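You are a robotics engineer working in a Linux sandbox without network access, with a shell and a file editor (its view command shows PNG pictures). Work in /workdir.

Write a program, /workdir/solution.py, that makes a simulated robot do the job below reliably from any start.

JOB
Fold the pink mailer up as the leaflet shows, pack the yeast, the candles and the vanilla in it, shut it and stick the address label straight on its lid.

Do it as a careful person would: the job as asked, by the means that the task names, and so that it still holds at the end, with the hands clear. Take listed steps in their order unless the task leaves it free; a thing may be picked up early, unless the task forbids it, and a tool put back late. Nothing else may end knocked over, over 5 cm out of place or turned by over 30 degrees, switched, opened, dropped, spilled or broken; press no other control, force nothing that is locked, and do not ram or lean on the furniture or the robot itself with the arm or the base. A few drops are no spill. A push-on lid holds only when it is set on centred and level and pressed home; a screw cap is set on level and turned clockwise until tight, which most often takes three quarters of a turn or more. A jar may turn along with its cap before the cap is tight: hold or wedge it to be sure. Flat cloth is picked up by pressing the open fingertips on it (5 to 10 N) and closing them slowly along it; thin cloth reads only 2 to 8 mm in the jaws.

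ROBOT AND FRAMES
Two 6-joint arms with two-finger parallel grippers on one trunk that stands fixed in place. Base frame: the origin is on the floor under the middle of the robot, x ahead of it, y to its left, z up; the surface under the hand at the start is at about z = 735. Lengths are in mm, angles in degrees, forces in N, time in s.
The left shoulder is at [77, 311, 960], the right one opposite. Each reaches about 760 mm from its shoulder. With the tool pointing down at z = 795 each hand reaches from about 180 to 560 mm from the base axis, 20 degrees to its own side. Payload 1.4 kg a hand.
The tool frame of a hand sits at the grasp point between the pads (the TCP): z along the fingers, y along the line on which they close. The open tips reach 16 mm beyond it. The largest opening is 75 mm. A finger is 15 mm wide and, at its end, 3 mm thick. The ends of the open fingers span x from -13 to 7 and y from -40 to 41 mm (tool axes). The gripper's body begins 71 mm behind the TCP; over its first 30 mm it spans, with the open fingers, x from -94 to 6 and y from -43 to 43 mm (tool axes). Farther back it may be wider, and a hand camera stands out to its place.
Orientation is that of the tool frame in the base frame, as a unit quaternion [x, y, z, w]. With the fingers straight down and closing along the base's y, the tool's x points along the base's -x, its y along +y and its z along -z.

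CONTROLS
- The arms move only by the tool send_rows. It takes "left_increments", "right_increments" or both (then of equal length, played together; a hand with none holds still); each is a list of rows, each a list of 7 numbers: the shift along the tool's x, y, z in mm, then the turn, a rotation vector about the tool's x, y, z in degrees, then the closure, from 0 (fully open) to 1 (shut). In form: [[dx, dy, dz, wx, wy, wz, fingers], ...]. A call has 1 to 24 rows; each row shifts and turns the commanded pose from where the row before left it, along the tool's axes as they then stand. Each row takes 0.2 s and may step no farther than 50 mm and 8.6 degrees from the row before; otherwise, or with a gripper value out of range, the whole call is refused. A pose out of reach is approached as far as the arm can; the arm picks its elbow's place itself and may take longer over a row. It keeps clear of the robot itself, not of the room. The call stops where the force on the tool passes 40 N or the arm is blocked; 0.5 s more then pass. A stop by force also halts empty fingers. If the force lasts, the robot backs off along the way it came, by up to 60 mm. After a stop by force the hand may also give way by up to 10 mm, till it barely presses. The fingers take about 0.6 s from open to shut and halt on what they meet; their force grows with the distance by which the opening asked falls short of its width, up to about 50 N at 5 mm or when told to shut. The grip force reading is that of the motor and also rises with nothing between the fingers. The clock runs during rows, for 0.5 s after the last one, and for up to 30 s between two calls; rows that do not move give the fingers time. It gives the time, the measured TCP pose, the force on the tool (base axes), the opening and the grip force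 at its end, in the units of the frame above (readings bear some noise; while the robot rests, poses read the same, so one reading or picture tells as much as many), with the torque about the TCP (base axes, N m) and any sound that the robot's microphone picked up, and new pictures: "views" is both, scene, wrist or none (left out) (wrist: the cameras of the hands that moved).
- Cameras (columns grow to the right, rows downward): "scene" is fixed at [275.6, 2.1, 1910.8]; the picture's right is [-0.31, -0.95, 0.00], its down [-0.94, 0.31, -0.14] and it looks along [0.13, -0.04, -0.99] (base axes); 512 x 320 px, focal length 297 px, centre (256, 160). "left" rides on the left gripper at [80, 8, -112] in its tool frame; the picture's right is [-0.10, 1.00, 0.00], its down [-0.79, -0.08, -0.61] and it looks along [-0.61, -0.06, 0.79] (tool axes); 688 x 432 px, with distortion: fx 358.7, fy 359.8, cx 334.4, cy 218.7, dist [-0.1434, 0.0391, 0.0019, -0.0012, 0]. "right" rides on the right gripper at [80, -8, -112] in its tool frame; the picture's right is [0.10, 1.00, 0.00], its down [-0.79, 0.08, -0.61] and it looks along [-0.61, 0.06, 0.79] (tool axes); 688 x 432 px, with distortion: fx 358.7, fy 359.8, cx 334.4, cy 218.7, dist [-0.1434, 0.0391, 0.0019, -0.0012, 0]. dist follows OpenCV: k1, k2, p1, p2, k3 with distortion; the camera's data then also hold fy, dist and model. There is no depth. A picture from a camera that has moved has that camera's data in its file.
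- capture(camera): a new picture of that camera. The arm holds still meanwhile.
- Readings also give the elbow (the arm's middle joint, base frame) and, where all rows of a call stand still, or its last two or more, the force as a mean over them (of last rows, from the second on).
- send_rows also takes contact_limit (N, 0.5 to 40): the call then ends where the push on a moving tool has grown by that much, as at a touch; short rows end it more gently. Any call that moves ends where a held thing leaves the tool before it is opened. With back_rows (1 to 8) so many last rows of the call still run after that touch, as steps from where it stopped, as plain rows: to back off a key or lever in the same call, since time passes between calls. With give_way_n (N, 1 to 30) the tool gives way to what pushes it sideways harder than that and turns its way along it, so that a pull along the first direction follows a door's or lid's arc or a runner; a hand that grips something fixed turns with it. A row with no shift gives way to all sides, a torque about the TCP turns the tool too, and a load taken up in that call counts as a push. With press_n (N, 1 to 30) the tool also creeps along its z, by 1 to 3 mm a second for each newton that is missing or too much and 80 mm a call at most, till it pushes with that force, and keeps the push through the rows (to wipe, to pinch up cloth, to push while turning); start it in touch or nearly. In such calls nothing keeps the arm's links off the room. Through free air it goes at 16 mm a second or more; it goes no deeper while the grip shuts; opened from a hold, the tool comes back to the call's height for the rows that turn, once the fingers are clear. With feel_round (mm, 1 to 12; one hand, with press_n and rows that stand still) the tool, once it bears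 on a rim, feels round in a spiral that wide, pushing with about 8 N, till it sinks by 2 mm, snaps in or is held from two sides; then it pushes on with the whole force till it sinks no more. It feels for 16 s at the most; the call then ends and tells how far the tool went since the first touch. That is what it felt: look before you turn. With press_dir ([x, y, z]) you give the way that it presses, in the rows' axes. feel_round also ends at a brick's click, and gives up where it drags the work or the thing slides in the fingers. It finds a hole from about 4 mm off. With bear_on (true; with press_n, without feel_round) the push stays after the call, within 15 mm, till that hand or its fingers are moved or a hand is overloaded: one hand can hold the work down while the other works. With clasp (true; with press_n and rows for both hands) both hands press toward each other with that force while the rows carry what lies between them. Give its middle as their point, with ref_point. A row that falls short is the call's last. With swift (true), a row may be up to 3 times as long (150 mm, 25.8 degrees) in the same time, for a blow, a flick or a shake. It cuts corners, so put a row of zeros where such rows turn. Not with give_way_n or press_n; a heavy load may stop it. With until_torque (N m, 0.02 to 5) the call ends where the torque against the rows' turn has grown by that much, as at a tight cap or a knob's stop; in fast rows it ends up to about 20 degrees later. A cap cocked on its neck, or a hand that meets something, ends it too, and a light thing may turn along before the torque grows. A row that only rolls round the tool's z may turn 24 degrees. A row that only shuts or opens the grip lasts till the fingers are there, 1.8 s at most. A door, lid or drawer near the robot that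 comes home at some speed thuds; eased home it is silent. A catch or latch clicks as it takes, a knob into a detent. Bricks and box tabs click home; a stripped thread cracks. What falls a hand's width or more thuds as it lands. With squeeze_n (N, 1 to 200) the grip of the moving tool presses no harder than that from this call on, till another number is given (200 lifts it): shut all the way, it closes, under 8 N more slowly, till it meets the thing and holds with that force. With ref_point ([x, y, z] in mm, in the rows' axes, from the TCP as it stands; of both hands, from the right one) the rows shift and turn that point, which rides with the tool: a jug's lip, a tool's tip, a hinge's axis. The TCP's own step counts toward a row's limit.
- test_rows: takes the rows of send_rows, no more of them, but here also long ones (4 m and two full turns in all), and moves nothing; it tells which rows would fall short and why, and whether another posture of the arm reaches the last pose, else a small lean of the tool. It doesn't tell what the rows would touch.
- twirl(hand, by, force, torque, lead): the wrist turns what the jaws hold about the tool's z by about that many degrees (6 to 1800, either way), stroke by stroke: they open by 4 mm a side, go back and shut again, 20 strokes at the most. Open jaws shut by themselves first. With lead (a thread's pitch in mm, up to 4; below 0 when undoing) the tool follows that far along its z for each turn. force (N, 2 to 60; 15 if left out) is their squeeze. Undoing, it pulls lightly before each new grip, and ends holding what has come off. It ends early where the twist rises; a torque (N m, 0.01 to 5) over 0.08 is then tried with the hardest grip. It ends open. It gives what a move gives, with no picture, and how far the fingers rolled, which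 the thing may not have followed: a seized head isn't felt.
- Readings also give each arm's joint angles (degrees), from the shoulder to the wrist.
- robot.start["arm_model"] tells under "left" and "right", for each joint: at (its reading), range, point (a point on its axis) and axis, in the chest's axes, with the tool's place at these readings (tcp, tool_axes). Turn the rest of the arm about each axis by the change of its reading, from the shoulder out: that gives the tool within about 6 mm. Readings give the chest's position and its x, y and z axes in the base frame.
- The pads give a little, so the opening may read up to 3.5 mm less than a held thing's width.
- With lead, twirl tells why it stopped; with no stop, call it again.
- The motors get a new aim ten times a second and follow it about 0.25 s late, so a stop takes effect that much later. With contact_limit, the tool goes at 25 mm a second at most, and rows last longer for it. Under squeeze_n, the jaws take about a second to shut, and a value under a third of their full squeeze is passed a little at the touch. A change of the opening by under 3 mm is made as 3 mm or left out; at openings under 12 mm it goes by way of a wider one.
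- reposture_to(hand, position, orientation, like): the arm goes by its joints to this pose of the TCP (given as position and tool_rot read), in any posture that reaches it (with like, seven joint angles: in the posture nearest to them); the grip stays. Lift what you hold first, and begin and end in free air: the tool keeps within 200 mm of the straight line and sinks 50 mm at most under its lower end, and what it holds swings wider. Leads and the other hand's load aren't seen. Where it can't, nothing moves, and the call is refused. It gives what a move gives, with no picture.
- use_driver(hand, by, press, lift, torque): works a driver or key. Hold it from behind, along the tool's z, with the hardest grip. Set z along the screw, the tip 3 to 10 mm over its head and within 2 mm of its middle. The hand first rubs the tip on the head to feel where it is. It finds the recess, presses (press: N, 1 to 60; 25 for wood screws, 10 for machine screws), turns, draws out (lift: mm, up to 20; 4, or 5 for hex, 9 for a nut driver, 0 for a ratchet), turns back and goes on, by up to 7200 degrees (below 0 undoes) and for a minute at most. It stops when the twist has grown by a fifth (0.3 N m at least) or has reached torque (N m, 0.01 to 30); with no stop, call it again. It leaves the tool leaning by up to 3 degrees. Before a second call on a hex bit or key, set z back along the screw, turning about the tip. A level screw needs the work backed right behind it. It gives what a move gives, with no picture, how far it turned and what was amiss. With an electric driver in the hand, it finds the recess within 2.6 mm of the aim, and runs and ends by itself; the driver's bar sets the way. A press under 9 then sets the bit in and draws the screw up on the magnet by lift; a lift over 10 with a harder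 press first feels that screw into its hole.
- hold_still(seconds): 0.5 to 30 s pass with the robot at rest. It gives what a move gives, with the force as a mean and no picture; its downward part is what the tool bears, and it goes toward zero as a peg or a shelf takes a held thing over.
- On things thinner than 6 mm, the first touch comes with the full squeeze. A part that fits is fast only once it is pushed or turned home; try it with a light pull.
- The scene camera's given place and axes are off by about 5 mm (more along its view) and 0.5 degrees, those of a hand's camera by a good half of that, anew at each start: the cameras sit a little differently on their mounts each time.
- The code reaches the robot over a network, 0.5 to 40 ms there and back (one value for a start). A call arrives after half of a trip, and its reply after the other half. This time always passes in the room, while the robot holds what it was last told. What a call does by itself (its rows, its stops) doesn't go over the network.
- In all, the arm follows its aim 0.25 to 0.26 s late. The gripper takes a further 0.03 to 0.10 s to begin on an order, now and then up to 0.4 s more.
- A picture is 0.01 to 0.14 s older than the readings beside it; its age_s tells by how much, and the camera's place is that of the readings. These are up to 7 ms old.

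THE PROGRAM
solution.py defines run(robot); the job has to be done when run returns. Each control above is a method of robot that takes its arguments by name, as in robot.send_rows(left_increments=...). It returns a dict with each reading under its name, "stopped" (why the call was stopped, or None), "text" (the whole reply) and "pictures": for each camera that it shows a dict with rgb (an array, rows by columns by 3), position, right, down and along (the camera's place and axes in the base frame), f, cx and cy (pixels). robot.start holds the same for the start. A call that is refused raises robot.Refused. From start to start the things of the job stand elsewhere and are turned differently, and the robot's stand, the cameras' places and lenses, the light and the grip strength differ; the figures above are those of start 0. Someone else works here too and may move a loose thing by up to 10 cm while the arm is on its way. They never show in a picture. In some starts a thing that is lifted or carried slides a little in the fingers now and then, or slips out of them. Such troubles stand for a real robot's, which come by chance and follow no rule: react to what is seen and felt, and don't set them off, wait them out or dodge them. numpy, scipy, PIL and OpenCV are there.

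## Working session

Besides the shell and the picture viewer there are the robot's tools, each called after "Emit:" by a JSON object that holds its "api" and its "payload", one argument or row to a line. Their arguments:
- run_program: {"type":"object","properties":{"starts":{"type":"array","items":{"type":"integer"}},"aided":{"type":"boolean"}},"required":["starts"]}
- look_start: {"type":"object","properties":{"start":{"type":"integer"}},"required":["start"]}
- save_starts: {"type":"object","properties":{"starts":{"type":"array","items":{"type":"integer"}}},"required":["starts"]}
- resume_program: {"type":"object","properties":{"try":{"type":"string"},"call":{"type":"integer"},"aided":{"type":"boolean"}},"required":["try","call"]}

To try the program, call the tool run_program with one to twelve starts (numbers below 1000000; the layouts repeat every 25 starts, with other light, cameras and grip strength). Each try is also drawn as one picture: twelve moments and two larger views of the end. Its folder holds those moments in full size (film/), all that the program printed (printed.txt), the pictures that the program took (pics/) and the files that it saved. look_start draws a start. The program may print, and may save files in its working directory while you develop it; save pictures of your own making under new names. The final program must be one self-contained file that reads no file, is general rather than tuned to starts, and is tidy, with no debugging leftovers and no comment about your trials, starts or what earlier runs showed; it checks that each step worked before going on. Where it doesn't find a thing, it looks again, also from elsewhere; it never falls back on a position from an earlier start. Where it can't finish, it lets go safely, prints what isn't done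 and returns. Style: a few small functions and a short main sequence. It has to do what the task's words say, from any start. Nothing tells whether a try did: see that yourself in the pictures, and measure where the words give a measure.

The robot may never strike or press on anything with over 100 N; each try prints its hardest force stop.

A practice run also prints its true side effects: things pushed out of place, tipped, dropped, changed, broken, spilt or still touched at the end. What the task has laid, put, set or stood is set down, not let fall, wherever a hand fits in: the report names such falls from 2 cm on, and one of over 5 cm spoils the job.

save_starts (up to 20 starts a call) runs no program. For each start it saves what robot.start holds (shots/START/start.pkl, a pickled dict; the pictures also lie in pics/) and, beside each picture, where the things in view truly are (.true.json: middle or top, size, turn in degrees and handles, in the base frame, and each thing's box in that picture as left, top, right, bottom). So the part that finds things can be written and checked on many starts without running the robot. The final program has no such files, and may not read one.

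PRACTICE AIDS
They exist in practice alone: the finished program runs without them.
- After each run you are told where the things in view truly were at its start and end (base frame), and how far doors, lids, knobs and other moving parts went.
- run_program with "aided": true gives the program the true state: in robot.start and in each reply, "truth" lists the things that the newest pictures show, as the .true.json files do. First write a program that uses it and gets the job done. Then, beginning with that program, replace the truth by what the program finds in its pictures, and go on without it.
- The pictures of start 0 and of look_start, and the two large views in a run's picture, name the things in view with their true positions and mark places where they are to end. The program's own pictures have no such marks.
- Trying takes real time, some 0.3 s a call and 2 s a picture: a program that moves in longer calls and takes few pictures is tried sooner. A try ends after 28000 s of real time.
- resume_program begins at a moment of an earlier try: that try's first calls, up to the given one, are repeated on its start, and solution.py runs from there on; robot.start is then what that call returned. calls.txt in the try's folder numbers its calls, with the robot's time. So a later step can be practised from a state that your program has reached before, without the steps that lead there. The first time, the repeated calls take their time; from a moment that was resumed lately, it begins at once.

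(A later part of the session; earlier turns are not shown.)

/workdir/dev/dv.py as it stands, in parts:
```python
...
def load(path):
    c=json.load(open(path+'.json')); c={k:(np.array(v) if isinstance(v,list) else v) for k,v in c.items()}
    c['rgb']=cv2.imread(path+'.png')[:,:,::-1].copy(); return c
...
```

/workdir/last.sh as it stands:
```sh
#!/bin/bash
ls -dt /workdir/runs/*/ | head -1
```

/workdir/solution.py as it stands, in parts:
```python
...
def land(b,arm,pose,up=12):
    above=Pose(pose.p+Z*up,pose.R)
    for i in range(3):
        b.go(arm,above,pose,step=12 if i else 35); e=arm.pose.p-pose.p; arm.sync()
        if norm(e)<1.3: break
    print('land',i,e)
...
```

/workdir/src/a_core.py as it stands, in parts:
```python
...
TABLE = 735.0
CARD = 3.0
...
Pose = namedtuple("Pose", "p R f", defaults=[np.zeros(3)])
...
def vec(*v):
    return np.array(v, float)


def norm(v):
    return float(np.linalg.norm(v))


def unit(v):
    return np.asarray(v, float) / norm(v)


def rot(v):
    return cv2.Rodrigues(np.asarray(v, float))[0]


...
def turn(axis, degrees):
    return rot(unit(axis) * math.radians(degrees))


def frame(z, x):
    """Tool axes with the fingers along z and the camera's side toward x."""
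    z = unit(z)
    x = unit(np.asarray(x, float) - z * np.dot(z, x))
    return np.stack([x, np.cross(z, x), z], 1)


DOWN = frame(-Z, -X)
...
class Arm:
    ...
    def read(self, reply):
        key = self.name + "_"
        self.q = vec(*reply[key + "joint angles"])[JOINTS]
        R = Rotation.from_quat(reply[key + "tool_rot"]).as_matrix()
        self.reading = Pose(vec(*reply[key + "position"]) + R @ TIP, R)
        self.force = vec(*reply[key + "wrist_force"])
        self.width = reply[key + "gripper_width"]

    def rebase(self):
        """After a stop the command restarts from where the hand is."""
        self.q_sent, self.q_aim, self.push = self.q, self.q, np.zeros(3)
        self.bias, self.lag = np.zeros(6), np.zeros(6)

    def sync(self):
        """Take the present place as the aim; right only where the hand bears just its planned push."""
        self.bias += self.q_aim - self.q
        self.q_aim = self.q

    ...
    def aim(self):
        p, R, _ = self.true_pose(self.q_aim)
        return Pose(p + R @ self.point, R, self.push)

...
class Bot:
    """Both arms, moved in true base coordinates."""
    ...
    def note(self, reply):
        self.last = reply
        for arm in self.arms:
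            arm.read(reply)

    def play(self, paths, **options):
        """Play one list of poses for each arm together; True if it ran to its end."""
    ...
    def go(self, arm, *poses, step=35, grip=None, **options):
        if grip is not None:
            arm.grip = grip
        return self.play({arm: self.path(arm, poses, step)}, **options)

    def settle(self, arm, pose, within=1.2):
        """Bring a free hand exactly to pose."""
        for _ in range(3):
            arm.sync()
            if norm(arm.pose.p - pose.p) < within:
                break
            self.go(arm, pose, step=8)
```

```bash
cd /workdir
cat > dev/devtools.py <<'EOF'


np.set_printoptions(precision=1, suppress=True, linewidth=200)
import pickle
CAL={17:([0.64, -1.38, 0.35, 2.76, 1.33, 1.82, 13.4, 0.74, -2.9, -1.93, -1.04, 6.13, -0.33, 0.16, -0.17],[0.01, -0.99, 0.49, -0.9, 1.29, 0.34, -1.77, 3.43, 1.72, -2.59, -0.48, 4.91, 0.05, 0.04, -0.02])}
SHORT={'pink mailer '+k:v for k,v in {'left inner wall':'Li','left wall top':'Lt','left outer wall':'Lo','right inner wall':'Ri','right wall top':'Rt','right outer wall':'Ro','front wall':'F','back wall':'B','left front ear':'eLF','right front ear':'eRF','left back ear':'eLB','right back ear':'eRB','lid':'lid','left lid wing':'wL','right lid wing':'wR','lid flap':'flap'}.items()}
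def tr(reply):
    o=[]
    for t in reply.get('truth') or []:
        if 'now' in t and abs(t['now'])>1.9: o.append('%s=%.0f'%(SHORT.get(t['name'],t['name']),t['now']))
        elif t['name']=='pink mailer': o.insert(0,'M%d,%d,%d y%.0f t%s'%(*t['centre'],t['yaw']+90,t['tilt']))
    return ' '.join(o[:1]+sorted(o[1:]))
_print=print
def print(*a):
    with open('log.txt','a') as f: _print(*a,file=f)
def show(b,arm,F,tag=''):
    snd=[l for l in b.last['text'].split('\n') if 'sound' in l or 'click' in l]
    i=lambda v:','.join('%.0f'%x for x in v)
    print('#%d'%b.calls,tag,arm.name[0],'tip',i(F.local(arm.pose.p)),'err',i(F.local(arm.pose.p)-F.local(arm.aim.p)),'F',i(F.axes.T@arm.force),'w',arm.width,tr(b.last),*snd)
KEEP=('q_sent','q_aim','push','bias','lag','grip','point','cal')
def mail(b):
    t=[t for t in b.last['truth'] if t['name']=='pink mailer'][0]; return Place(*t['centre'][:2],t['yaw']+90)
def devbot(robot,start,resume=None):
    class Shim: pass
    s=Shim(); s.start=pickle.load(open('/workdir/shots/%d/start.pkl'%start,'rb'))
    b=Bot(s); b.left.cal,b.right.cal=map(np.array,CAL[start]); b.note(robot.start)
    states={}; b.calls=0
    if resume:
        states=pickle.load(open('/workdir/runs/%s/state.pkl'%resume,'rb')); t=robot.start['time_s']
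        k=min(states,key=lambda k:abs(k-t)); print('resume',t,k); b.calls=states[k][2]
        for a,d in zip(b.arms,states[k]): a.__dict__.update(d)
        states={j:v for j,v in states.items() if j<=k}
    class Count:
        def __getattr__(s,n):
            b.calls+=1; return getattr(robot,n)
    b.robot=Count(); note=b.note
    def rec(r):
        note(r); states[r['time_s']]=[{k:getattr(a,k) for k in KEEP} for a in b.arms]+[b.calls]; pickle.dump(states,open('state.pkl','wb'))
    b.note=rec
    return b
def ang(b,n):
    v=[t['now'] for t in b.last['truth'] if SHORT.get(t['name'])==n]
    return v[0] if v else None
EOF
python - <<'EOF'
s=open('src/a_core.py').read()
i=s.index('    def settle(')
s=s[:i]+'''    def land(self, arm, pose, back=12 * Z):
        """Bring a free hand exactly to pose, coming from pose + back."""
        for _ in range(3):
            self.go(arm, Pose(pose.p + back, pose.R), pose)
            miss = norm(arm.pose.p - pose.p)
            arm.sync()
            if miss < 1.5:
                break

    def follow(self, arm, *poses, step=8):
        """Go through poses one by one, making up for the load met on the way."""
        for pose in poses:
            self.go(arm, pose, step=step)
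            arm.sync()

    def jaws(self, arm, opening, rows=3, **options):
        arm.grip = 1 - opening / 75
        self.play({arm: [arm.aim] * rows}, **options)

    def wait(self, seconds):
        self.note(self.robot.hold_still(seconds=seconds))


def hand(camera, lean=(0, 0)):
    """Tool axes: fingers down and the camera toward `camera`, then the wrist leant by `lean` degrees toward x and y."""
    return rot(np.radians([-lean[1], lean[0], 0])) @ frame(-Z, (*camera, 0))


class Place:
    """A frame on the table; with side -1 its y is mirrored, so that one recipe serves both sides."""

    def __init__(self, x, y, heading, side=1):
        self.origin, self.heading, self.side = vec(x, y, TABLE), heading, side
        self.axes = turn(Z, heading) * vec(1, side, 1)

    def toward(self, arm):
        return Place(*self.origin[:2], self.heading, arm.side)

    def world(self, p):
        return self.origin + np.asarray(p, float) @ self.axes.T

    def local(self, p):
        return (p - self.origin) @ self.axes

    def __call__(self, p, R, f=(0, 0, 0)):
        return Pose(self.world(p), self.axes @ R * vec(1, self.side, 1), self.axes @ f)
'''
s=s.replace('''    def rebase(self):''','''    def use(self, across=0.0):
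        """Let poses refer to a point this far from the middle of the jaws."""
        self.point = vec(0, across, 0)

    def rebase(self):''')
open('src/a_core.py','w').write(s)
EOF
cat > src/d_fold.py <<'EOF'


def up(degrees):
    """Along a back panel raised by that much, and toward its inner side."""
    c, s = math.cos(math.radians(degrees)), math.sin(math.radians(degrees))
    return vec(c, 0, s), vec(-s, 0, c)


def rise(bot, arm, height=170):
    """Take the load off a hand and lift it straight up."""
    p, R, _ = arm.aim
    arm.bias *= 0
    bot.go(arm, Pose(p + 6 * Z, R), Pose(vec(p[0], p[1], max(p[2] + 10, TABLE + height)), R))


def park(bot, arm):
    arm.use()
    bot.go(arm, Pose(vec(330, arm.side * 340, TABLE + 200), DOWN))


def hold(bot, arm, side, spot, R, force=18):
    """Press the blank to the table with closed fingers."""
    arm.use()
    at = vec(*spot, CARD)
    bot.go(arm, side(at + 110 * Z, R), side(at + 10 * Z, R), grip=1)
    bot.go(arm, side(at, R), side(at, R, -force * Z), step=5)


def crease(bot, arm, side, hinge, out, length, R, angle):
    """Break a flat panel's crease: one finger presses by the hinge, the other grips the free edge, and the hand rolls."""
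    out = vec(*out, 0)
    axis, press = np.cross(out, Z), -20 * Z
    inner = -arm.side * np.sign(R[:, 1] @ out)
    opening = min(75, length + 6)
    pivot, level = vec(*hinge, CARD) + out * (length - opening), turn(axis, -2.5) @ R
    arm.use(inner * (opening / 2 + 3))
    bot.go(arm, side(pivot + 100 * Z, level), grip=1 - opening / 75)
    bot.land(arm, side(pivot + 6 * Z, level))
    bot.go(arm, side(pivot, level), side(pivot, level, press), step=4)
    bot.jaws(arm, 0, rows=5, squeeze_n=18)
    arm.use(inner * (arm.width / 2 + 4.5))
    pivot[:2] = side.local(arm.aim.p)[:2]
    rolled = turn(axis, angle) @ R
    bot.go(arm, side(pivot, rolled, press), step=3)
    bot.wait(2)
    show(bot, arm, side, 'rolled')
    held = arm.width > length - 12
    bot.go(arm, side(pivot + 3 * Z, rolled), step=5)
    bot.go(arm, side(pivot + 3 * Z - 25 * rolled[:, 2], rolled), step=8, grip=1 - min(75, length + 5) / 75, squeeze_n=200)
    bot.go(arm, side(pivot + 110 * Z, R))
    show(bot, arm, side, 'left')
    return held


def lid_push(side, wall, lid):
    """The pose of closed fingers that push the lid's flap, by its side edge, to these angles."""
    along, inward = up(wall + lid)
    ahead = np.interp(wall, (20, 90, 130), (0.55, 0.2, 0))
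    z = unit((ahead, -0.7, -0.55))
    R = frame(z, (-1, 0, 0))
    edge = vec(61.5, 82, 1.5) + 69 * up(wall)[0] + 142 * along
    tip = edge + 30 * z
    tip += inward * (min(-4, 30 * z @ inward - 11) - 30 * z @ inward)
    return side(tip, R, inward * min(1.3, wall / 40))


def raise_back(bot, blank, start, top, dwell=0):
    arm = bot.right
    side = blank.toward(arm)
    arm.use()
    first = lid_push(side, start - 5, 0)._replace(f=np.zeros(3))
    first.p[2] = max(first.p[2], TABLE + 4)
    away = first.p + side.axes @ vec(0, 45, 6)
    bot.go(arm, Pose(away + 90 * Z, first.R), Pose(away, first.R), first, grip=1)
    show(bot, arm, side, 'under')
    for a in np.linspace(start, top, 5)[1:]:
        bot.go(arm, *[lid_push(side, b, 0.2 * (b - start)) for b in np.linspace(a - (top - start) / 4, a, 5)[1:]], step=12)
        show(bot, arm, side, 'push %d' % a)
    if dwell:
        bot.wait(dwell)
    back = 0.7 * (top - 20) - 12
    bot.go(arm, *[lid_push(side, b, 0.2 * (b - back)) for b in np.linspace(top, back, 8)[1:]], step=20)
    p, R, _ = arm.aim
    bot.go(arm, Pose(p + side.axes @ vec(0, 60, 20), R))
    show(bot, arm, side, 'released')
EOF
cat > dev/e9.py <<'EOF'
def run(robot):
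    b=devbot(robot,17); L,R=b.arms
    for arm in (L,R):
        crease(b,arm,mail(b).toward(arm),(0,174),(0,1),67,hand((-1,0),(-15,0)),42)
        if arm is L: park(b,L)
    crease(b,R,mail(b).toward(R),(61.5,112),(1,0),65.5,hand((0,1),(0,15)),52)
    park(b,R)
    hold(b,L,mail(b),(5,10),hand((0,1),(-20,15)))
    raise_back(b,mail(b),ang(b,'B'),90,2)
EOF
cat > mk.sh <<'EOF'
cat src/a_core.py src/d_fold.py dev/devtools.py dev/$1.py > solution.py
EOF
sh mk.sh e9
```

```text
(no output)
```

Emit:
{"api": "run_program", "payload": {
  "starts": [17],
  "aided": true
}}

```text
start 17: the program ran to its end; ended at 112 s after 43 calls; force stops 0; side effects: mo box is still touched; picture: runs/020_start17/film.png
truly, at the start (base frame, mm): pink mailer middle [386.0, -38.0, 736.0], turned -91.0 degrees; yeast middle [507.0, 184.0, 745.0], turned 140.0 degrees; pink mailer inside top [390.0, -38.0, 738.0], turned -91.0 degrees; candles middle [479.0, 285.0, 744.0], turned 82.0 degrees; vanilla middle [474.0, 392.0, 744.0], turned 102.0 degrees; address label middle [432.0, -404.0, 810.0], turned -98.0 degrees; pink mailer left inner wall middle [389.0, 170.0, 736.0], turned to 0.0 degrees (shut 90.0, open 0.0); pink mailer left wall top middle [388.0, 133.0, 736.0], turned to 0.0 degrees (shut 90.0, open 0.0); pink mailer left outer wall middle [388.0, 95.0, 736.0], turned to 0.0 degrees (shut 90.0, open 0.0); pink mailer left front ear middle [293.0, 86.0, 736.0], turned to -0.0 degrees (shut 90.0, open 0.0); pink mailer left back ear middle [482.0, 83.0, 736.0], turned to 0.0 degrees (shut 90.0, open 0.0); label feeder middle [472.0, -409.0, 772.0], turned -98.0 degrees; pink mailer left lid wing middle [578.0, 72.0, 736.0], turned to 0.0 degrees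 (shut 90.0, open 0.0); pink mailer front wall middle [290.0, -37.0, 736.0], turned to 0.0 degrees (shut 90.0, open 0.0); pink mailer back wall middle [482.0, -40.0, 736.0], turned to -0.0 degrees (shut 90.0, open 0.0); pink mailer right inner wall middle [383.0, -246.0, 736.0], turned to 0.0 degrees (shut 90.0, open 0.0)
truly, at the end (base frame, mm): pink mailer middle [385.0, -39.0, 736.0], turned -91.0 degrees; yeast middle [507.0, 184.0, 745.0], turned 140.0 degrees; pink mailer inside top [389.0, -39.0, 738.0], turned -91.0 degrees; candles middle [479.0, 285.0, 744.0], turned 82.0 degrees; vanilla middle [474.0, 392.0, 744.0], turned 102.0 degrees; address label middle [432.0, -404.0, 810.0], turned -98.0 degrees; pink mailer back wall middle [481.0, -40.0, 736.0], turned to -0.0 degrees (shut 90.0, open 0.0); pink mailer front wall middle [289.0, -38.0, 737.0], turned to 0.0 degrees (shut 90.0, open 0.0); pink mailer left outer wall middle [387.0, 94.0, 736.0], turned to -0.0 degrees (shut 90.0, open 0.0); pink mailer right lid wing middle [574.0, -155.0, 737.0], turned to -0.0 degrees (shut 90.0, open 0.0); pink mailer left back ear middle [481.0, 82.0, 737.0], turned to 0.0 degrees (shut 90.0, open 0.0); pink mailer right outer wall middle [383.0, -172.0, 737.0], turned to 0.0 degrees (shut 90.0, open 0.0); pink mailer left front ear middle [292.0, 85.0, 737.0], turned to 0.0 degrees (shut 90.0, open 0.0); pink mailer left wall top middle [387.0, 132.0, 737.0], turned to 0.5 degrees (shut 90.0, open 0.0); pink mailer right back ear middle [478.0, -163.0, 737.0], turned to 1.0 degrees (shut 90.0, open 0.0); pink mailer right front ear middle [289.0, -160.0, 737.0], turned to 0.0 degrees (shut 90.0, open 0.0)
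truly, parts that move: pink mailer left inner wall turns from 90 (shut) to 0 (open) degrees: 0 at the start, 0 to 44.1 on the way, 20.7 at the end; pink mailer left wall top turns from 90 (shut) to 0 (open) degrees: 0 at the start, 0 to 0.6 on the way, 0.5 at the end; pink mailer left outer wall turns from 90 (shut) to 0 (open) degrees: 0 at the start, 0 to 0 on the way, -0 at the end; pink mailer left front ear turns from 90 (shut) to 0 (open) degrees: -0 at the start, -0 to -0 on the way, 0 at the end; pink mailer left back ear turns from 90 (shut) to 0 (open) degrees: 0 at the start, 0 to 0 on the way, 0 at the end; pink mailer left lid wing turns from 90 (shut) to 0 (open) degrees: 0 at the start, 0 to 0 on the way, 0 at the end; pink mailer front wall turns from 90 (shut) to 0 (open) degrees: 0 at the start, 0 to 0 on the way, 0 at the end; pink mailer back wall turns from 90 (shut) to 0 (open) degrees: -0 at the start, -0 to 0.5 on the way, -0 at the end
```

```bash
cd /workdir && cat $(./last.sh)/log.txt
```

```text
#6 rolled l tip -3,171,5 err -3,2,2 F -0,2,21 w 61.9 M385,-37,737 y-1 t0 Li=44
#9 left l tip -0,168,112 err -0,-1,-1 F 1,-0,0 w 72.4 M386,-39,737 y-1 t0 Li=21
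#18 rolled r tip -1,173,6 err -1,4,3 F -0,2,20 w 62.1 M385,-40,737 y-1 t0 Ri=45
#21 left r tip -5,169,113 err -5,0,0 F 3,0,0 w 71.6 M386,-37,737 y-1 t0 Li=21 Ri=21
#29 rolled r tip 41,119,-16 err -16,7,-19 F 1,-2,15 w 0.0 M387,-38,737 y0 t0 Ri=21
#32 left r tip 57,112,115 err -0,0,2 F -4,1,-1 w 70.2 M385,-39,737 y-1 t0 Ri=21
#36 under r tip 287,60,8 err 0,-2,4 F -3,1,1 w 0.0 M385,-39,736 y-1 t0
#37 push 22 r tip 272,59,67 err -1,-3,1 F 5,0,-2 w 0.0 M385,-39,736 y-1 t0
#38 push 45 r tip 212,58,143 err -3,-3,1 F 2,0,-0 w 0.0 M385,-39,736 y-1 t0
#39 push 67 r tip 124,57,187 err -7,-3,0 F -0,0,1 w 0.0 M385,-39,736 y-1 t0
#40 push 90 r tip 25,58,190 err -10,-1,-1 F 3,1,0 w 0.0 M385,-39,736 y-1 t0
#43 released r tip 250,124,119 err -1,3,-4 F 1,-1,-2 w 0.0 M385,-39,736 y-1 t0
```

```bash
cd /workdir && ls -la . src dev tmp runs | head -150
```

```text
.:
total 68
drwxr-xr-x  9 agent agent  4096 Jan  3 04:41 .
drwxr-xr-x 22 root  root   4096 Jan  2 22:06 ..
drwxr-xr-x  2 agent agent  4096 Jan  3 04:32 dev
-rwxr-xr-x  1 agent agent    46 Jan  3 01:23 last.sh
-rw-r--r--  1 agent agent    72 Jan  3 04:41 mk.sh
drwxr-xr-x  2 agent agent  4096 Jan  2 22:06 pics
drwxr-xr-x 22 agent agent  4096 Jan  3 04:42 runs
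drwxr-xr-x 27 agent agent  4096 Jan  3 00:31 shots
-rw-r--r--  1 agent agent 16854 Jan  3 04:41 solution.py
drwxr-xr-x  2 agent agent  4096 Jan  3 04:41 src
drwxr-xr-x  3 agent agent  4096 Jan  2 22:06 start0
drwxr-xr-x  2 agent agent  4096 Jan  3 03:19 tmp

dev:
total 76
drwxr-xr-x 2 agent agent 4096 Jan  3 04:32 .
drwxr-xr-x 9 agent agent 4096 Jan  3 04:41 ..
-rw-r--r-- 1 agent agent 2437 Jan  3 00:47 ba.py
-rw-r--r-- 1 agent agent 2011 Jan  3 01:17 ba2.py
-rw-r--r-- 1 agent agent 3925 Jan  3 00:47 calfit.py
-rw-r--r-- 1 agent agent 1502 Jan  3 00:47 calmodel.py
-rw-r--r-- 1 agent agent 2574 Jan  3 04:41 devtools.py
-rw-r--r-- 1 agent agent  701 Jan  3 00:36 dv.py
-rw-r--r-- 1 agent agent 1042 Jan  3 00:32 e1.py
-rw-r--r-- 1 agent agent 1804 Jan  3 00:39 e2.py
-rw-r--r-- 1 agent agent  917 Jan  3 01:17 e3.py
-rw-r--r-- 1 agent agent  797 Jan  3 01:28 e4.py
-rw-r--r-- 1 agent agent 1086 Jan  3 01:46 e5.py
-rw-r--r-- 1 agent agent 2160 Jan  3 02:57 e6.py
-rw-r--r-- 1 agent agent  870 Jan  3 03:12 e7.py
-rw-r--r-- 1 agent agent 1186 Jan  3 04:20 e8.py
-rw-r--r-- 1 agent agent  371 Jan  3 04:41 e9.py
-rw-r--r-- 1 agent agent 1803 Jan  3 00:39 kin.py
-rw-r--r-- 1 agent agent 1938 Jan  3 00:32 lib0.py

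runs:
total 88
drwxr-xr-x 22 agent agent 4096 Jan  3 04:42 .
drwxr-xr-x  9 agent agent 4096 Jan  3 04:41 ..
drwxr-xr-x  3 agent agent 4096 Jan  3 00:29 002_start1
drwxr-xr-x  4 agent agent 4096 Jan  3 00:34 004_start17
drwxr-xr-x  4 agent agent 4096 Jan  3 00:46 005_start1
drwxr-xr-x  4 agent agent 4096 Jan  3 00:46 005_start17
drwxr-xr-x  4 agent agent 4096 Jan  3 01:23 006_start17
drwxr-xr-x  4 agent agent 4096 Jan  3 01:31 007_start17
drwxr-xr-x  4 agent agent 4096 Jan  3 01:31 007_start3
drwxr-xr-x  4 agent agent 4096 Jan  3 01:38 008_start17
drwxr-xr-x  4 agent agent 4096 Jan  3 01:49 009_start17
drwxr-xr-x  4 agent agent 4096 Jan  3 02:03 010_start17
drwxr-xr-x  4 agent agent 4096 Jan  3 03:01 011_start17
drwxr-xr-x  4 agent agent 4096 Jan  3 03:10 012_start17
drwxr-xr-x  4 agent agent 4096 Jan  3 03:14 013_start17
drwxr-xr-x  4 agent agent 4096 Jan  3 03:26 014_start17
drwxr-xr-x  3 agent agent 4096 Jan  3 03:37 015_start17
drwxr-xr-x  3 agent agent 4096 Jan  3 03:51 016_start17
drwxr-xr-x  3 agent agent 4096 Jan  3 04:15 017_start17
drwxr-xr-x  3 agent agent 4096 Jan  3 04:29 018_start17
drwxr-xr-x  4 agent agent 4096 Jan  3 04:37 019_start17
drwxr-xr-x  4 agent agent 4096 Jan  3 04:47 020_start17

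src:
total 24
drwxr-xr-x 2 agent agent  4096 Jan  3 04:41 .
drwxr-xr-x 9 agent agent  4096 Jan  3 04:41 ..
-rw-r--r-- 1 agent agent 10489 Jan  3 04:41 a_core.py
-rw-r--r-- 1 agent agent  3420 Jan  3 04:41 d_fold.py

tmp:
total 21520
drwxr-xr-x 2 agent agent    4096 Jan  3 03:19 .
drwxr-xr-x 9 agent agent    4096 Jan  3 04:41 ..
-rw-r--r-- 1 agent agent  251580 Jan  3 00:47 005_start1.fit
-rw-r--r-- 1 agent agent  264340 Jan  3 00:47 005_start17.fit
-rw-r--r-- 1 agent agent 2187646 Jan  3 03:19 a.png
-rw-r--r-- 1 agent agent 4037645 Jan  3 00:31 all.png
-rw-r--r-- 1 agent agent 5990528 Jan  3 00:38 avg.npy
-rw-r--r-- 1 agent agent 1733539 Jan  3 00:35 b.png
-rw-r--r-- 1 agent agent    3335 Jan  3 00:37 outline.py
-rw-r--r-- 1 agent agent  998528 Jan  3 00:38 ref.npy
-rw-r--r-- 1 agent agent 1223259 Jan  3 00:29 s0.png
-rw-r--r-- 1 agent agent 2631050 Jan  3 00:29 sc0.png
-rw-r--r-- 1 agent agent 2667510 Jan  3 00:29 sc1.png
-rw-r--r-- 1 agent agent     734 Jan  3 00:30 tab.py
-rw-r--r-- 1 agent agent    1285 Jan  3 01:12 tips.py
-rw-r--r-- 1 agent agent    1064 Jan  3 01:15 tips2.py
-rw-r--r-- 1 agent agent     883 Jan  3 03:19 top.py
```

```bash
cd /workdir && cat src/a_core.py src/d_fold.py dev/devtools.py dev/e9.py
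```

```text
import math
from collections import namedtuple

import cv2
import numpy as np
from scipy.ndimage import map_coordinates
from scipy.spatial.transform import Rotation

TABLE = 735.0
CARD = 3.0
X, Y, Z = np.eye(3)
JOINTS = [0, 1, 3, 4, 5, 6]
TIP = np.array([2.0, 0.0, 16.0])  # between the fingertips, from the TCP

# Where the fingertips are, the tool's axes, and the force that the tips exert.
Pose = namedtuple("Pose", "p R f", defaults=[np.zeros(3)])


class Failed(Exception):
    """A step that could not be done."""


def vec(*v):
    return np.array(v, float)


def norm(v):
    return float(np.linalg.norm(v))


def unit(v):
    return np.asarray(v, float) / norm(v)


def rot(v):
    return cv2.Rodrigues(np.asarray(v, float))[0]


def rotvec(R):
    return Rotation.from_matrix(R).as_rotvec()


def turn(axis, degrees):
    return rot(unit(axis) * math.radians(degrees))


def frame(z, x):
    """Tool axes with the fingers along z and the camera's side toward x."""
    z = unit(z)
    x = unit(np.asarray(x, float) - z * np.dot(z, x))
    return np.stack([x, np.cross(z, x), z], 1)


DOWN = frame(-Z, -X)


def between(a, b, step, swing):
    """Poses from a (left out) to b, at most step mm and swing degrees apart."""
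    w = rotvec(b.R @ a.R.T)
    n = math.ceil(max(0.1, norm(b.p - a.p) / step, math.degrees(norm(w)) / swing, norm(b.f - a.f) / 2.5))
    return [Pose(a.p + (b.p - a.p) * s, rot(w * s) @ a.R, a.f + (b.f - a.f) * s) for s in np.arange(1, n + 1) / n]


class Arm:
    """One arm: its kinematics, its calibration and what it was last told."""

    SAG = vec(0, 0.08, 0.0, 0.7, 0.7, 1.5)  # unread give, degrees per N m of weight
    GIVE = np.degrees(1e-3 / vec(80, 80, 80, 10, 10, 10))  # the motors' give, degrees per N mm
    BAND = vec(0.26, 0.82, 0.55, 0.58, 0.52, 0.42)  # by how much friction holds each joint back

    def __init__(self, name, start):
        model, chest = start["arm_model"][name], vec(*start["chest position"])
        self.name, self.side = name, 1 if name == "left" else -1
        self.q0 = vec(*model["at"])[JOINTS]
        self.limits = np.array(model["range"])[JOINTS]
        self.points = np.array(model["point"])[JOINTS] + chest
        self.axes = [unit(model["axis"][j]) for j in JOINTS]
        self.tool = Rotation.from_matrix(np.array(model["tool_axes"]).T).as_matrix()
        self.tip = vec(*model["tcp"]) + chest + self.tool @ TIP
        self.cal = np.zeros(15)  # joint offsets, base shift, camera shift, camera turn
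        self.grip = 0.0
        self.point = np.zeros(3)  # the point of the hand that poses refer to, from TIP
        self.read(start)
        self.rebase()
        picture = start["pictures"][name]
        p, R, _ = self.reading
        axes = np.stack([picture[k] for k in ("right", "down", "along")], 1)
        self.mount = R.T @ (picture["position"] - p), R.T @ axes

    def read(self, reply):
        key = self.name + "_"
        self.q = vec(*reply[key + "joint angles"])[JOINTS]
        R = Rotation.from_quat(reply[key + "tool_rot"]).as_matrix()
        self.reading = Pose(vec(*reply[key + "position"]) + R @ TIP, R)
        self.force = vec(*reply[key + "wrist_force"])
        self.width = reply[key + "gripper_width"]

    def use(self, across=0.0):
        """Let poses refer to a point this far from the middle of the jaws."""
        self.point = vec(0, across, 0)

    def rebase(self):
        """After a stop the command restarts from where the hand is."""
        self.q_sent, self.q_aim, self.push = self.q, self.q, np.zeros(3)
        self.bias, self.lag = np.zeros(6), np.zeros(6)

    def sync(self):
        """Take the present place as the aim; right only where the hand bears just its planned push."""
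        self.bias += self.q_aim - self.q
        self.q_aim = self.q

    def chain(self, q):
        R, t, points, axes = np.eye(3), np.zeros(3), [], []
        for axis, point, angle in zip(self.axes, self.points, np.radians(q - self.q0)):
            points.append(R @ point + t)
            axes.append(R @ axis)
            R = R @ rot(axis * angle)
            t = points[-1] - R @ point
        return R @ self.tip + t, R @ self.tool, np.array(points), np.array(axes)

    def sag(self, q, push=np.zeros(3)):
        """How far the links give, unread, under their weight and the tips' push."""
        p, R, points, axes = self.chain(q)
        centres = np.vstack([(points[1:4] + points[2:5]) / 2, points[5], p + R @ vec(-37, 0, -111)])
        moments = np.cumsum((centres * vec(1.2, 0.9, 0.4, 0.35, 0.7)[:, None])[::-1], 0)[::-1]
        levers = moments - points[1:] * vec(3.55, 2.35, 1.45, 1.05, 0.7)[:, None]
        weight = 9.81 * vec(0, *(axes[1:, 1] * levers[:, 0] - axes[1:, 0] * levers[:, 1]))
        return self.SAG * 1e-3 * (weight - np.cross(axes, p + R @ self.point - points) @ push)

    def true_pose(self, q, cal=None, sag=None):
        cal = self.cal if cal is None else cal
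        p, R = self.chain(q + cal[:6] + (self.sag(q, self.push) if sag is None else sag))[:2]
        return Pose(p + cal[6:9], R)

    @property
    def pose(self):
        p, R, _ = self.true_pose(self.q)
        return Pose(p + R @ self.point + self.reading.p - self.chain(self.q)[0], R)

    @property
    def aim(self):
        p, R, _ = self.true_pose(self.q_aim)
        return Pose(p + R @ self.point, R, self.push)

    def solve(self, pose, q):
        """Joint readings that truly put the tool at pose, and by how much they miss it."""
        for i in range(40):
            if i < 3 or i % 4 == 0:
                offset = self.cal[:6] + self.sag(q, pose.f)
            p, R, points, axes = self.chain(q + offset)
            miss = np.r_[pose.p - pose.R @ self.point - self.cal[6:9] - p, 200 * rotvec(pose.R @ R.T)]
            if norm(miss) < 0.1:
                break
            J = np.hstack([np.cross(axes, p - points), 200 * axes]).T
            step = np.degrees(np.linalg.solve(J.T @ J + 10 * np.eye(6), J.T @ miss))
            q = np.clip(q + step * min(1, 25 / abs(step).max()), self.limits[:, 0] + 3, self.limits[:, 1] - 3)
        return q, norm(miss)

    def rows(self, poses):
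        """Rows for send_rows that pass through poses, with friction and the pushes made up for."""
        rows = []
        for pose in poses:
            q, miss = self.solve(pose, self.q_aim)
            if miss > 3:
                raise Failed(f"the {self.name} hand does not reach {pose.p.round()}")
            self.lag = np.clip(self.lag + (q - self.q_aim) / 0.08, -1, 1)
            self.q_aim, self.push = q, pose.f
            p, R, points, axes = self.chain(q)
            give = self.GIVE * (np.cross(axes, p + R @ self.point - points) @ pose.f)
            q = q + self.bias + self.BAND * self.lag + give
            q = np.clip(q, self.limits[:, 0] + 0.5, self.limits[:, 1] - 0.5)
            a, b = (Pose(p - R @ TIP, R) for p, R, *_ in (self.chain(self.q_sent), self.chain(q)))
            for c in between(a, b, 49, 8.5):
                rows.append([*map(float, a.R.T @ (c.p - a.p)), *map(float, np.degrees(rotvec(a.R.T @ c.R))), self.grip])
                a = c
            self.q_sent = q
        return rows


class Bot:
    """Both arms, moved in true base coordinates."""

    def __init__(self, robot):
        self.robot, self.last, self.stops = robot, robot.start, 0
        self.left, self.right = self.arms = Arm("left", robot.start), Arm("right", robot.start)

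    def note(self, reply):
        self.last = reply
        for arm in self.arms:
            arm.read(reply)

    def play(self, paths, **options):
        """Play one list of poses for each arm together; True if it ran to its end."""
        rows = {arm: arm.rows(poses) for arm, poses in paths.items()}
        n = max(map(len, rows.values()))
        for i in range(0, n, 24):
            part = {arm.name + "_increments": (r + [[0.0] * 6 + [arm.grip]] * n)[i:min(n, i + 24)] for arm, r in rows.items()}
            self.note(self.robot.send_rows(**part, **options))
            if self.last["stopped"] or "out of reach" in self.last["text"]:
                print("STOP", self.last["stopped"], [l for l in self.last["text"].split("\n") if "reach" in l])
                for arm in paths:
                    arm.rebase()
                self.stops += 1
                if self.stops > 2:
                    raise Failed("stopped")
                return False
        return True

    def path(self, arm, poses, step):
        out, at = [], arm.aim
        for pose in poses:
            out += between(at, pose, step, min(6.0, step))
            at = pose
        return out

    def go(self, arm, *poses, step=35, grip=None, **options):
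        if grip is not None:
            arm.grip = grip
        return self.play({arm: self.path(arm, poses, step)}, **options)

    def land(self, arm, pose, back=12 * Z):
        """Bring a free hand exactly to pose, coming from pose + back."""
        for _ in range(3):
            self.go(arm, Pose(pose.p + back, pose.R), pose)
            miss = norm(arm.pose.p - pose.p)
            arm.sync()
            if miss < 1.5:
                break

    def follow(self, arm, *poses, step=8):
        """Go through poses one by one, making up for the load met on the way."""
        for pose in poses:
            self.go(arm, pose, step=step)
            arm.sync()

    def jaws(self, arm, opening, rows=3, **options):
        arm.grip = 1 - opening / 75
        self.play({arm: [arm.aim] * rows}, **options)

    def wait(self, seconds):
        self.note(self.robot.hold_still(seconds=seconds))


def hand(camera, lean=(0, 0)):
    """Tool axes: fingers down and the camera toward `camera`, then the wrist leant by `lean` degrees toward x and y."""
    return rot(np.radians([-lean[1], lean[0], 0])) @ frame(-Z, (*camera, 0))


class Place:
    """A frame on the table; with side -1 its y is mirrored, so that one recipe serves both sides."""

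    def __init__(self, x, y, heading, side=1):
        self.origin, self.heading, self.side = vec(x, y, TABLE), heading, side
        self.axes = turn(Z, heading) * vec(1, side, 1)

    def toward(self, arm):
        return Place(*self.origin[:2], self.heading, arm.side)

    def world(self, p):
        return self.origin + np.asarray(p, float) @ self.axes.T

    def local(self, p):
        return (p - self.origin) @ self.axes

    def __call__(self, p, R, f=(0, 0, 0)):
        return Pose(self.world(p), self.axes @ R * vec(1, self.side, 1), self.axes @ f)


def up(degrees):
    """Along a back panel raised by that much, and toward its inner side."""
    c, s = math.cos(math.radians(degrees)), math.sin(math.radians(degrees))
    return vec(c, 0, s), vec(-s, 0, c)


def rise(bot, arm, height=170):
    """Take the load off a hand and lift it straight up."""
    p, R, _ = arm.aim
    arm.bias *= 0
    bot.go(arm, Pose(p + 6 * Z, R), Pose(vec(p[0], p[1], max(p[2] + 10, TABLE + height)), R))


def park(bot, arm):
    arm.use()
    bot.go(arm, Pose(vec(330, arm.side * 340, TABLE + 200), DOWN))


def hold(bot, arm, side, spot, R, force=18):
    """Press the blank to the table with closed fingers."""
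    arm.use()
    at = vec(*spot, CARD)
    bot.go(arm, side(at + 110 * Z, R), side(at + 10 * Z, R), grip=1)
    bot.go(arm, side(at, R), side(at, R, -force * Z), step=5)


def crease(bot, arm, side, hinge, out, length, R, angle):
    """Break a flat panel's crease: one finger presses by the hinge, the other grips the free edge, and the hand rolls."""
    out = vec(*out, 0)
    axis, press = np.cross(out, Z), -20 * Z
    inner = -arm.side * np.sign(R[:, 1] @ out)
    opening = min(75, length + 6)
    pivot, level = vec(*hinge, CARD) + out * (length - opening), turn(axis, -2.5) @ R
    arm.use(inner * (opening / 2 + 3))
    bot.go(arm, side(pivot + 100 * Z, level), grip=1 - opening / 75)
    bot.land(arm, side(pivot + 6 * Z, level))
    bot.go(arm, side(pivot, level), side(pivot, level, press), step=4)
    bot.jaws(arm, 0, rows=5, squeeze_n=18)
    arm.use(inner * (arm.width / 2 + 4.5))
    pivot[:2] = side.local(arm.aim.p)[:2]
    rolled = turn(axis, angle) @ R
    bot.go(arm, side(pivot, rolled, press), step=3)
    bot.wait(2)
    show(bot, arm, side, 'rolled')
    held = arm.width > length - 12
    bot.go(arm, side(pivot + 3 * Z, rolled), step=5)
    bot.go(arm, side(pivot + 3 * Z - 25 * rolled[:, 2], rolled), step=8, grip=1 - min(75, length + 5) / 75, squeeze_n=200)
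    bot.go(arm, side(pivot + 110 * Z, R))
    show(bot, arm, side, 'left')
    return held


def lid_push(side, wall, lid):
    """The pose of closed fingers that push the lid's flap, by its side edge, to these angles."""
    along, inward = up(wall + lid)
    ahead = np.interp(wall, (20, 90, 130), (0.55, 0.2, 0))
    z = unit((ahead, -0.7, -0.55))
    R = frame(z, (-1, 0, 0))
    edge = vec(61.5, 82, 1.5) + 69 * up(wall)[0] + 142 * along
    tip = edge + 30 * z
    tip += inward * (min(-4, 30 * z @ inward - 11) - 30 * z @ inward)
    return side(tip, R, inward * min(1.3, wall / 40))


def raise_back(bot, blank, start, top, dwell=0):
    arm = bot.right
    side = blank.toward(arm)
    arm.use()
    first = lid_push(side, start - 5, 0)._replace(f=np.zeros(3))
    first.p[2] = max(first.p[2], TABLE + 4)
    away = first.p + side.axes @ vec(0, 45, 6)
    bot.go(arm, Pose(away + 90 * Z, first.R), Pose(away, first.R), first, grip=1)
    show(bot, arm, side, 'under')
    for a in np.linspace(start, top, 5)[1:]:
        bot.go(arm, *[lid_push(side, b, 0.2 * (b - start)) for b in np.linspace(a - (top - start) / 4, a, 5)[1:]], step=12)
        show(bot, arm, side, 'push %d' % a)
    if dwell:
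        bot.wait(dwell)
    back = 0.7 * (top - 20) - 12
    bot.go(arm, *[lid_push(side, b, 0.2 * (b - back)) for b in np.linspace(top, back, 8)[1:]], step=20)
    p, R, _ = arm.aim
    bot.go(arm, Pose(p + side.axes @ vec(0, 60, 20), R))
    show(bot, arm, side, 'released')


np.set_printoptions(precision=1, suppress=True, linewidth=200)
import pickle
CAL={17:([0.64, -1.38, 0.35, 2.76, 1.33, 1.82, 13.4, 0.74, -2.9, -1.93, -1.04, 6.13, -0.33, 0.16, -0.17],[0.01, -0.99, 0.49, -0.9, 1.29, 0.34, -1.77, 3.43, 1.72, -2.59, -0.48, 4.91, 0.05, 0.04, -0.02])}
SHORT={'pink mailer '+k:v for k,v in {'left inner wall':'Li','left wall top':'Lt','left outer wall':'Lo','right inner wall':'Ri','right wall top':'Rt','right outer wall':'Ro','front wall':'F','back wall':'B','left front ear':'eLF','right front ear':'eRF','left back ear':'eLB','right back ear':'eRB','lid':'lid','left lid wing':'wL','right lid wing':'wR','lid flap':'flap'}.items()}
def tr(reply):
    o=[]
    for t in reply.get('truth') or []:
        if 'now' in t and abs(t['now'])>1.9: o.append('%s=%.0f'%(SHORT.get(t['name'],t['name']),t['now']))
        elif t['name']=='pink mailer': o.insert(0,'M%d,%d,%d y%.0f t%s'%(*t['centre'],t['yaw']+90,t['tilt']))
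    return ' '.join(o[:1]+sorted(o[1:]))
_print=print
def print(*a):
    with open('log.txt','a') as f: _print(*a,file=f)
def show(b,arm,F,tag=''):
    snd=[l for l in b.last['text'].split('\n') if 'sound' in l or 'click' in l]
    i=lambda v:','.join('%.0f'%x for x in v)
    print('#%d'%b.calls,tag,arm.name[0],'tip',i(F.local(arm.pose.p)),'err',i(F.local(arm.pose.p)-F.local(arm.aim.p)),'F',i(F.axes.T@arm.force),'w',arm.width,tr(b.last),*snd)
KEEP=('q_sent','q_aim','push','bias','lag','grip','point','cal')
def mail(b):
    t=[t for t in b.last['truth'] if t['name']=='pink mailer'][0]; return Place(*t['centre'][:2],t['yaw']+90)
def devbot(robot,start,resume=None):
    class Shim: pass
    s=Shim(); s.start=pickle.load(open('/workdir/shots/%d/start.pkl'%start,'rb'))
    b=Bot(s); b.left.cal,b.right.cal=map(np.array,CAL[start]); b.note(robot.start)
    states={}; b.calls=0
    if resume:
        states=pickle.load(open('/workdir/runs/%s/state.pkl'%resume,'rb')); t=robot.start['time_s']
        k=min(states,key=lambda k:abs(k-t)); print('resume',t,k); b.calls=states[k][2]
        for a,d in zip(b.arms,states[k]): a.__dict__.update(d)
        states={j:v for j,v in states.items() if j<=k}
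    class Count:
        def __getattr__(s,n):
            b.calls+=1; return getattr(robot,n)
    b.robot=Count(); note=b.note
    def rec(r):
        note(r); states[r['time_s']]=[{k:getattr(a,k) for k in KEEP} for a in b.arms]+[b.calls]; pickle.dump(states,open('state.pkl','wb'))
    b.note=rec
    return b
def ang(b,n):
    v=[t['now'] for t in b.last['truth'] if SHORT.get(t['name'])==n]
    return v[0] if v else None
def run(robot):
    b=devbot(robot,17); L,R=b.arms
    for arm in (L,R):
        crease(b,arm,mail(b).toward(arm),(0,174),(0,1),67,hand((-1,0),(-15,0)),42)
        if arm is L: park(b,L)
    crease(b,R,mail(b).toward(R),(61.5,112),(1,0),65.5,hand((0,1),(0,15)),52)
    park(b,R)
    hold(b,L,mail(b),(5,10),hand((0,1),(-20,15)))
    raise_back(b,mail(b),ang(b,'B'),90,2)
```

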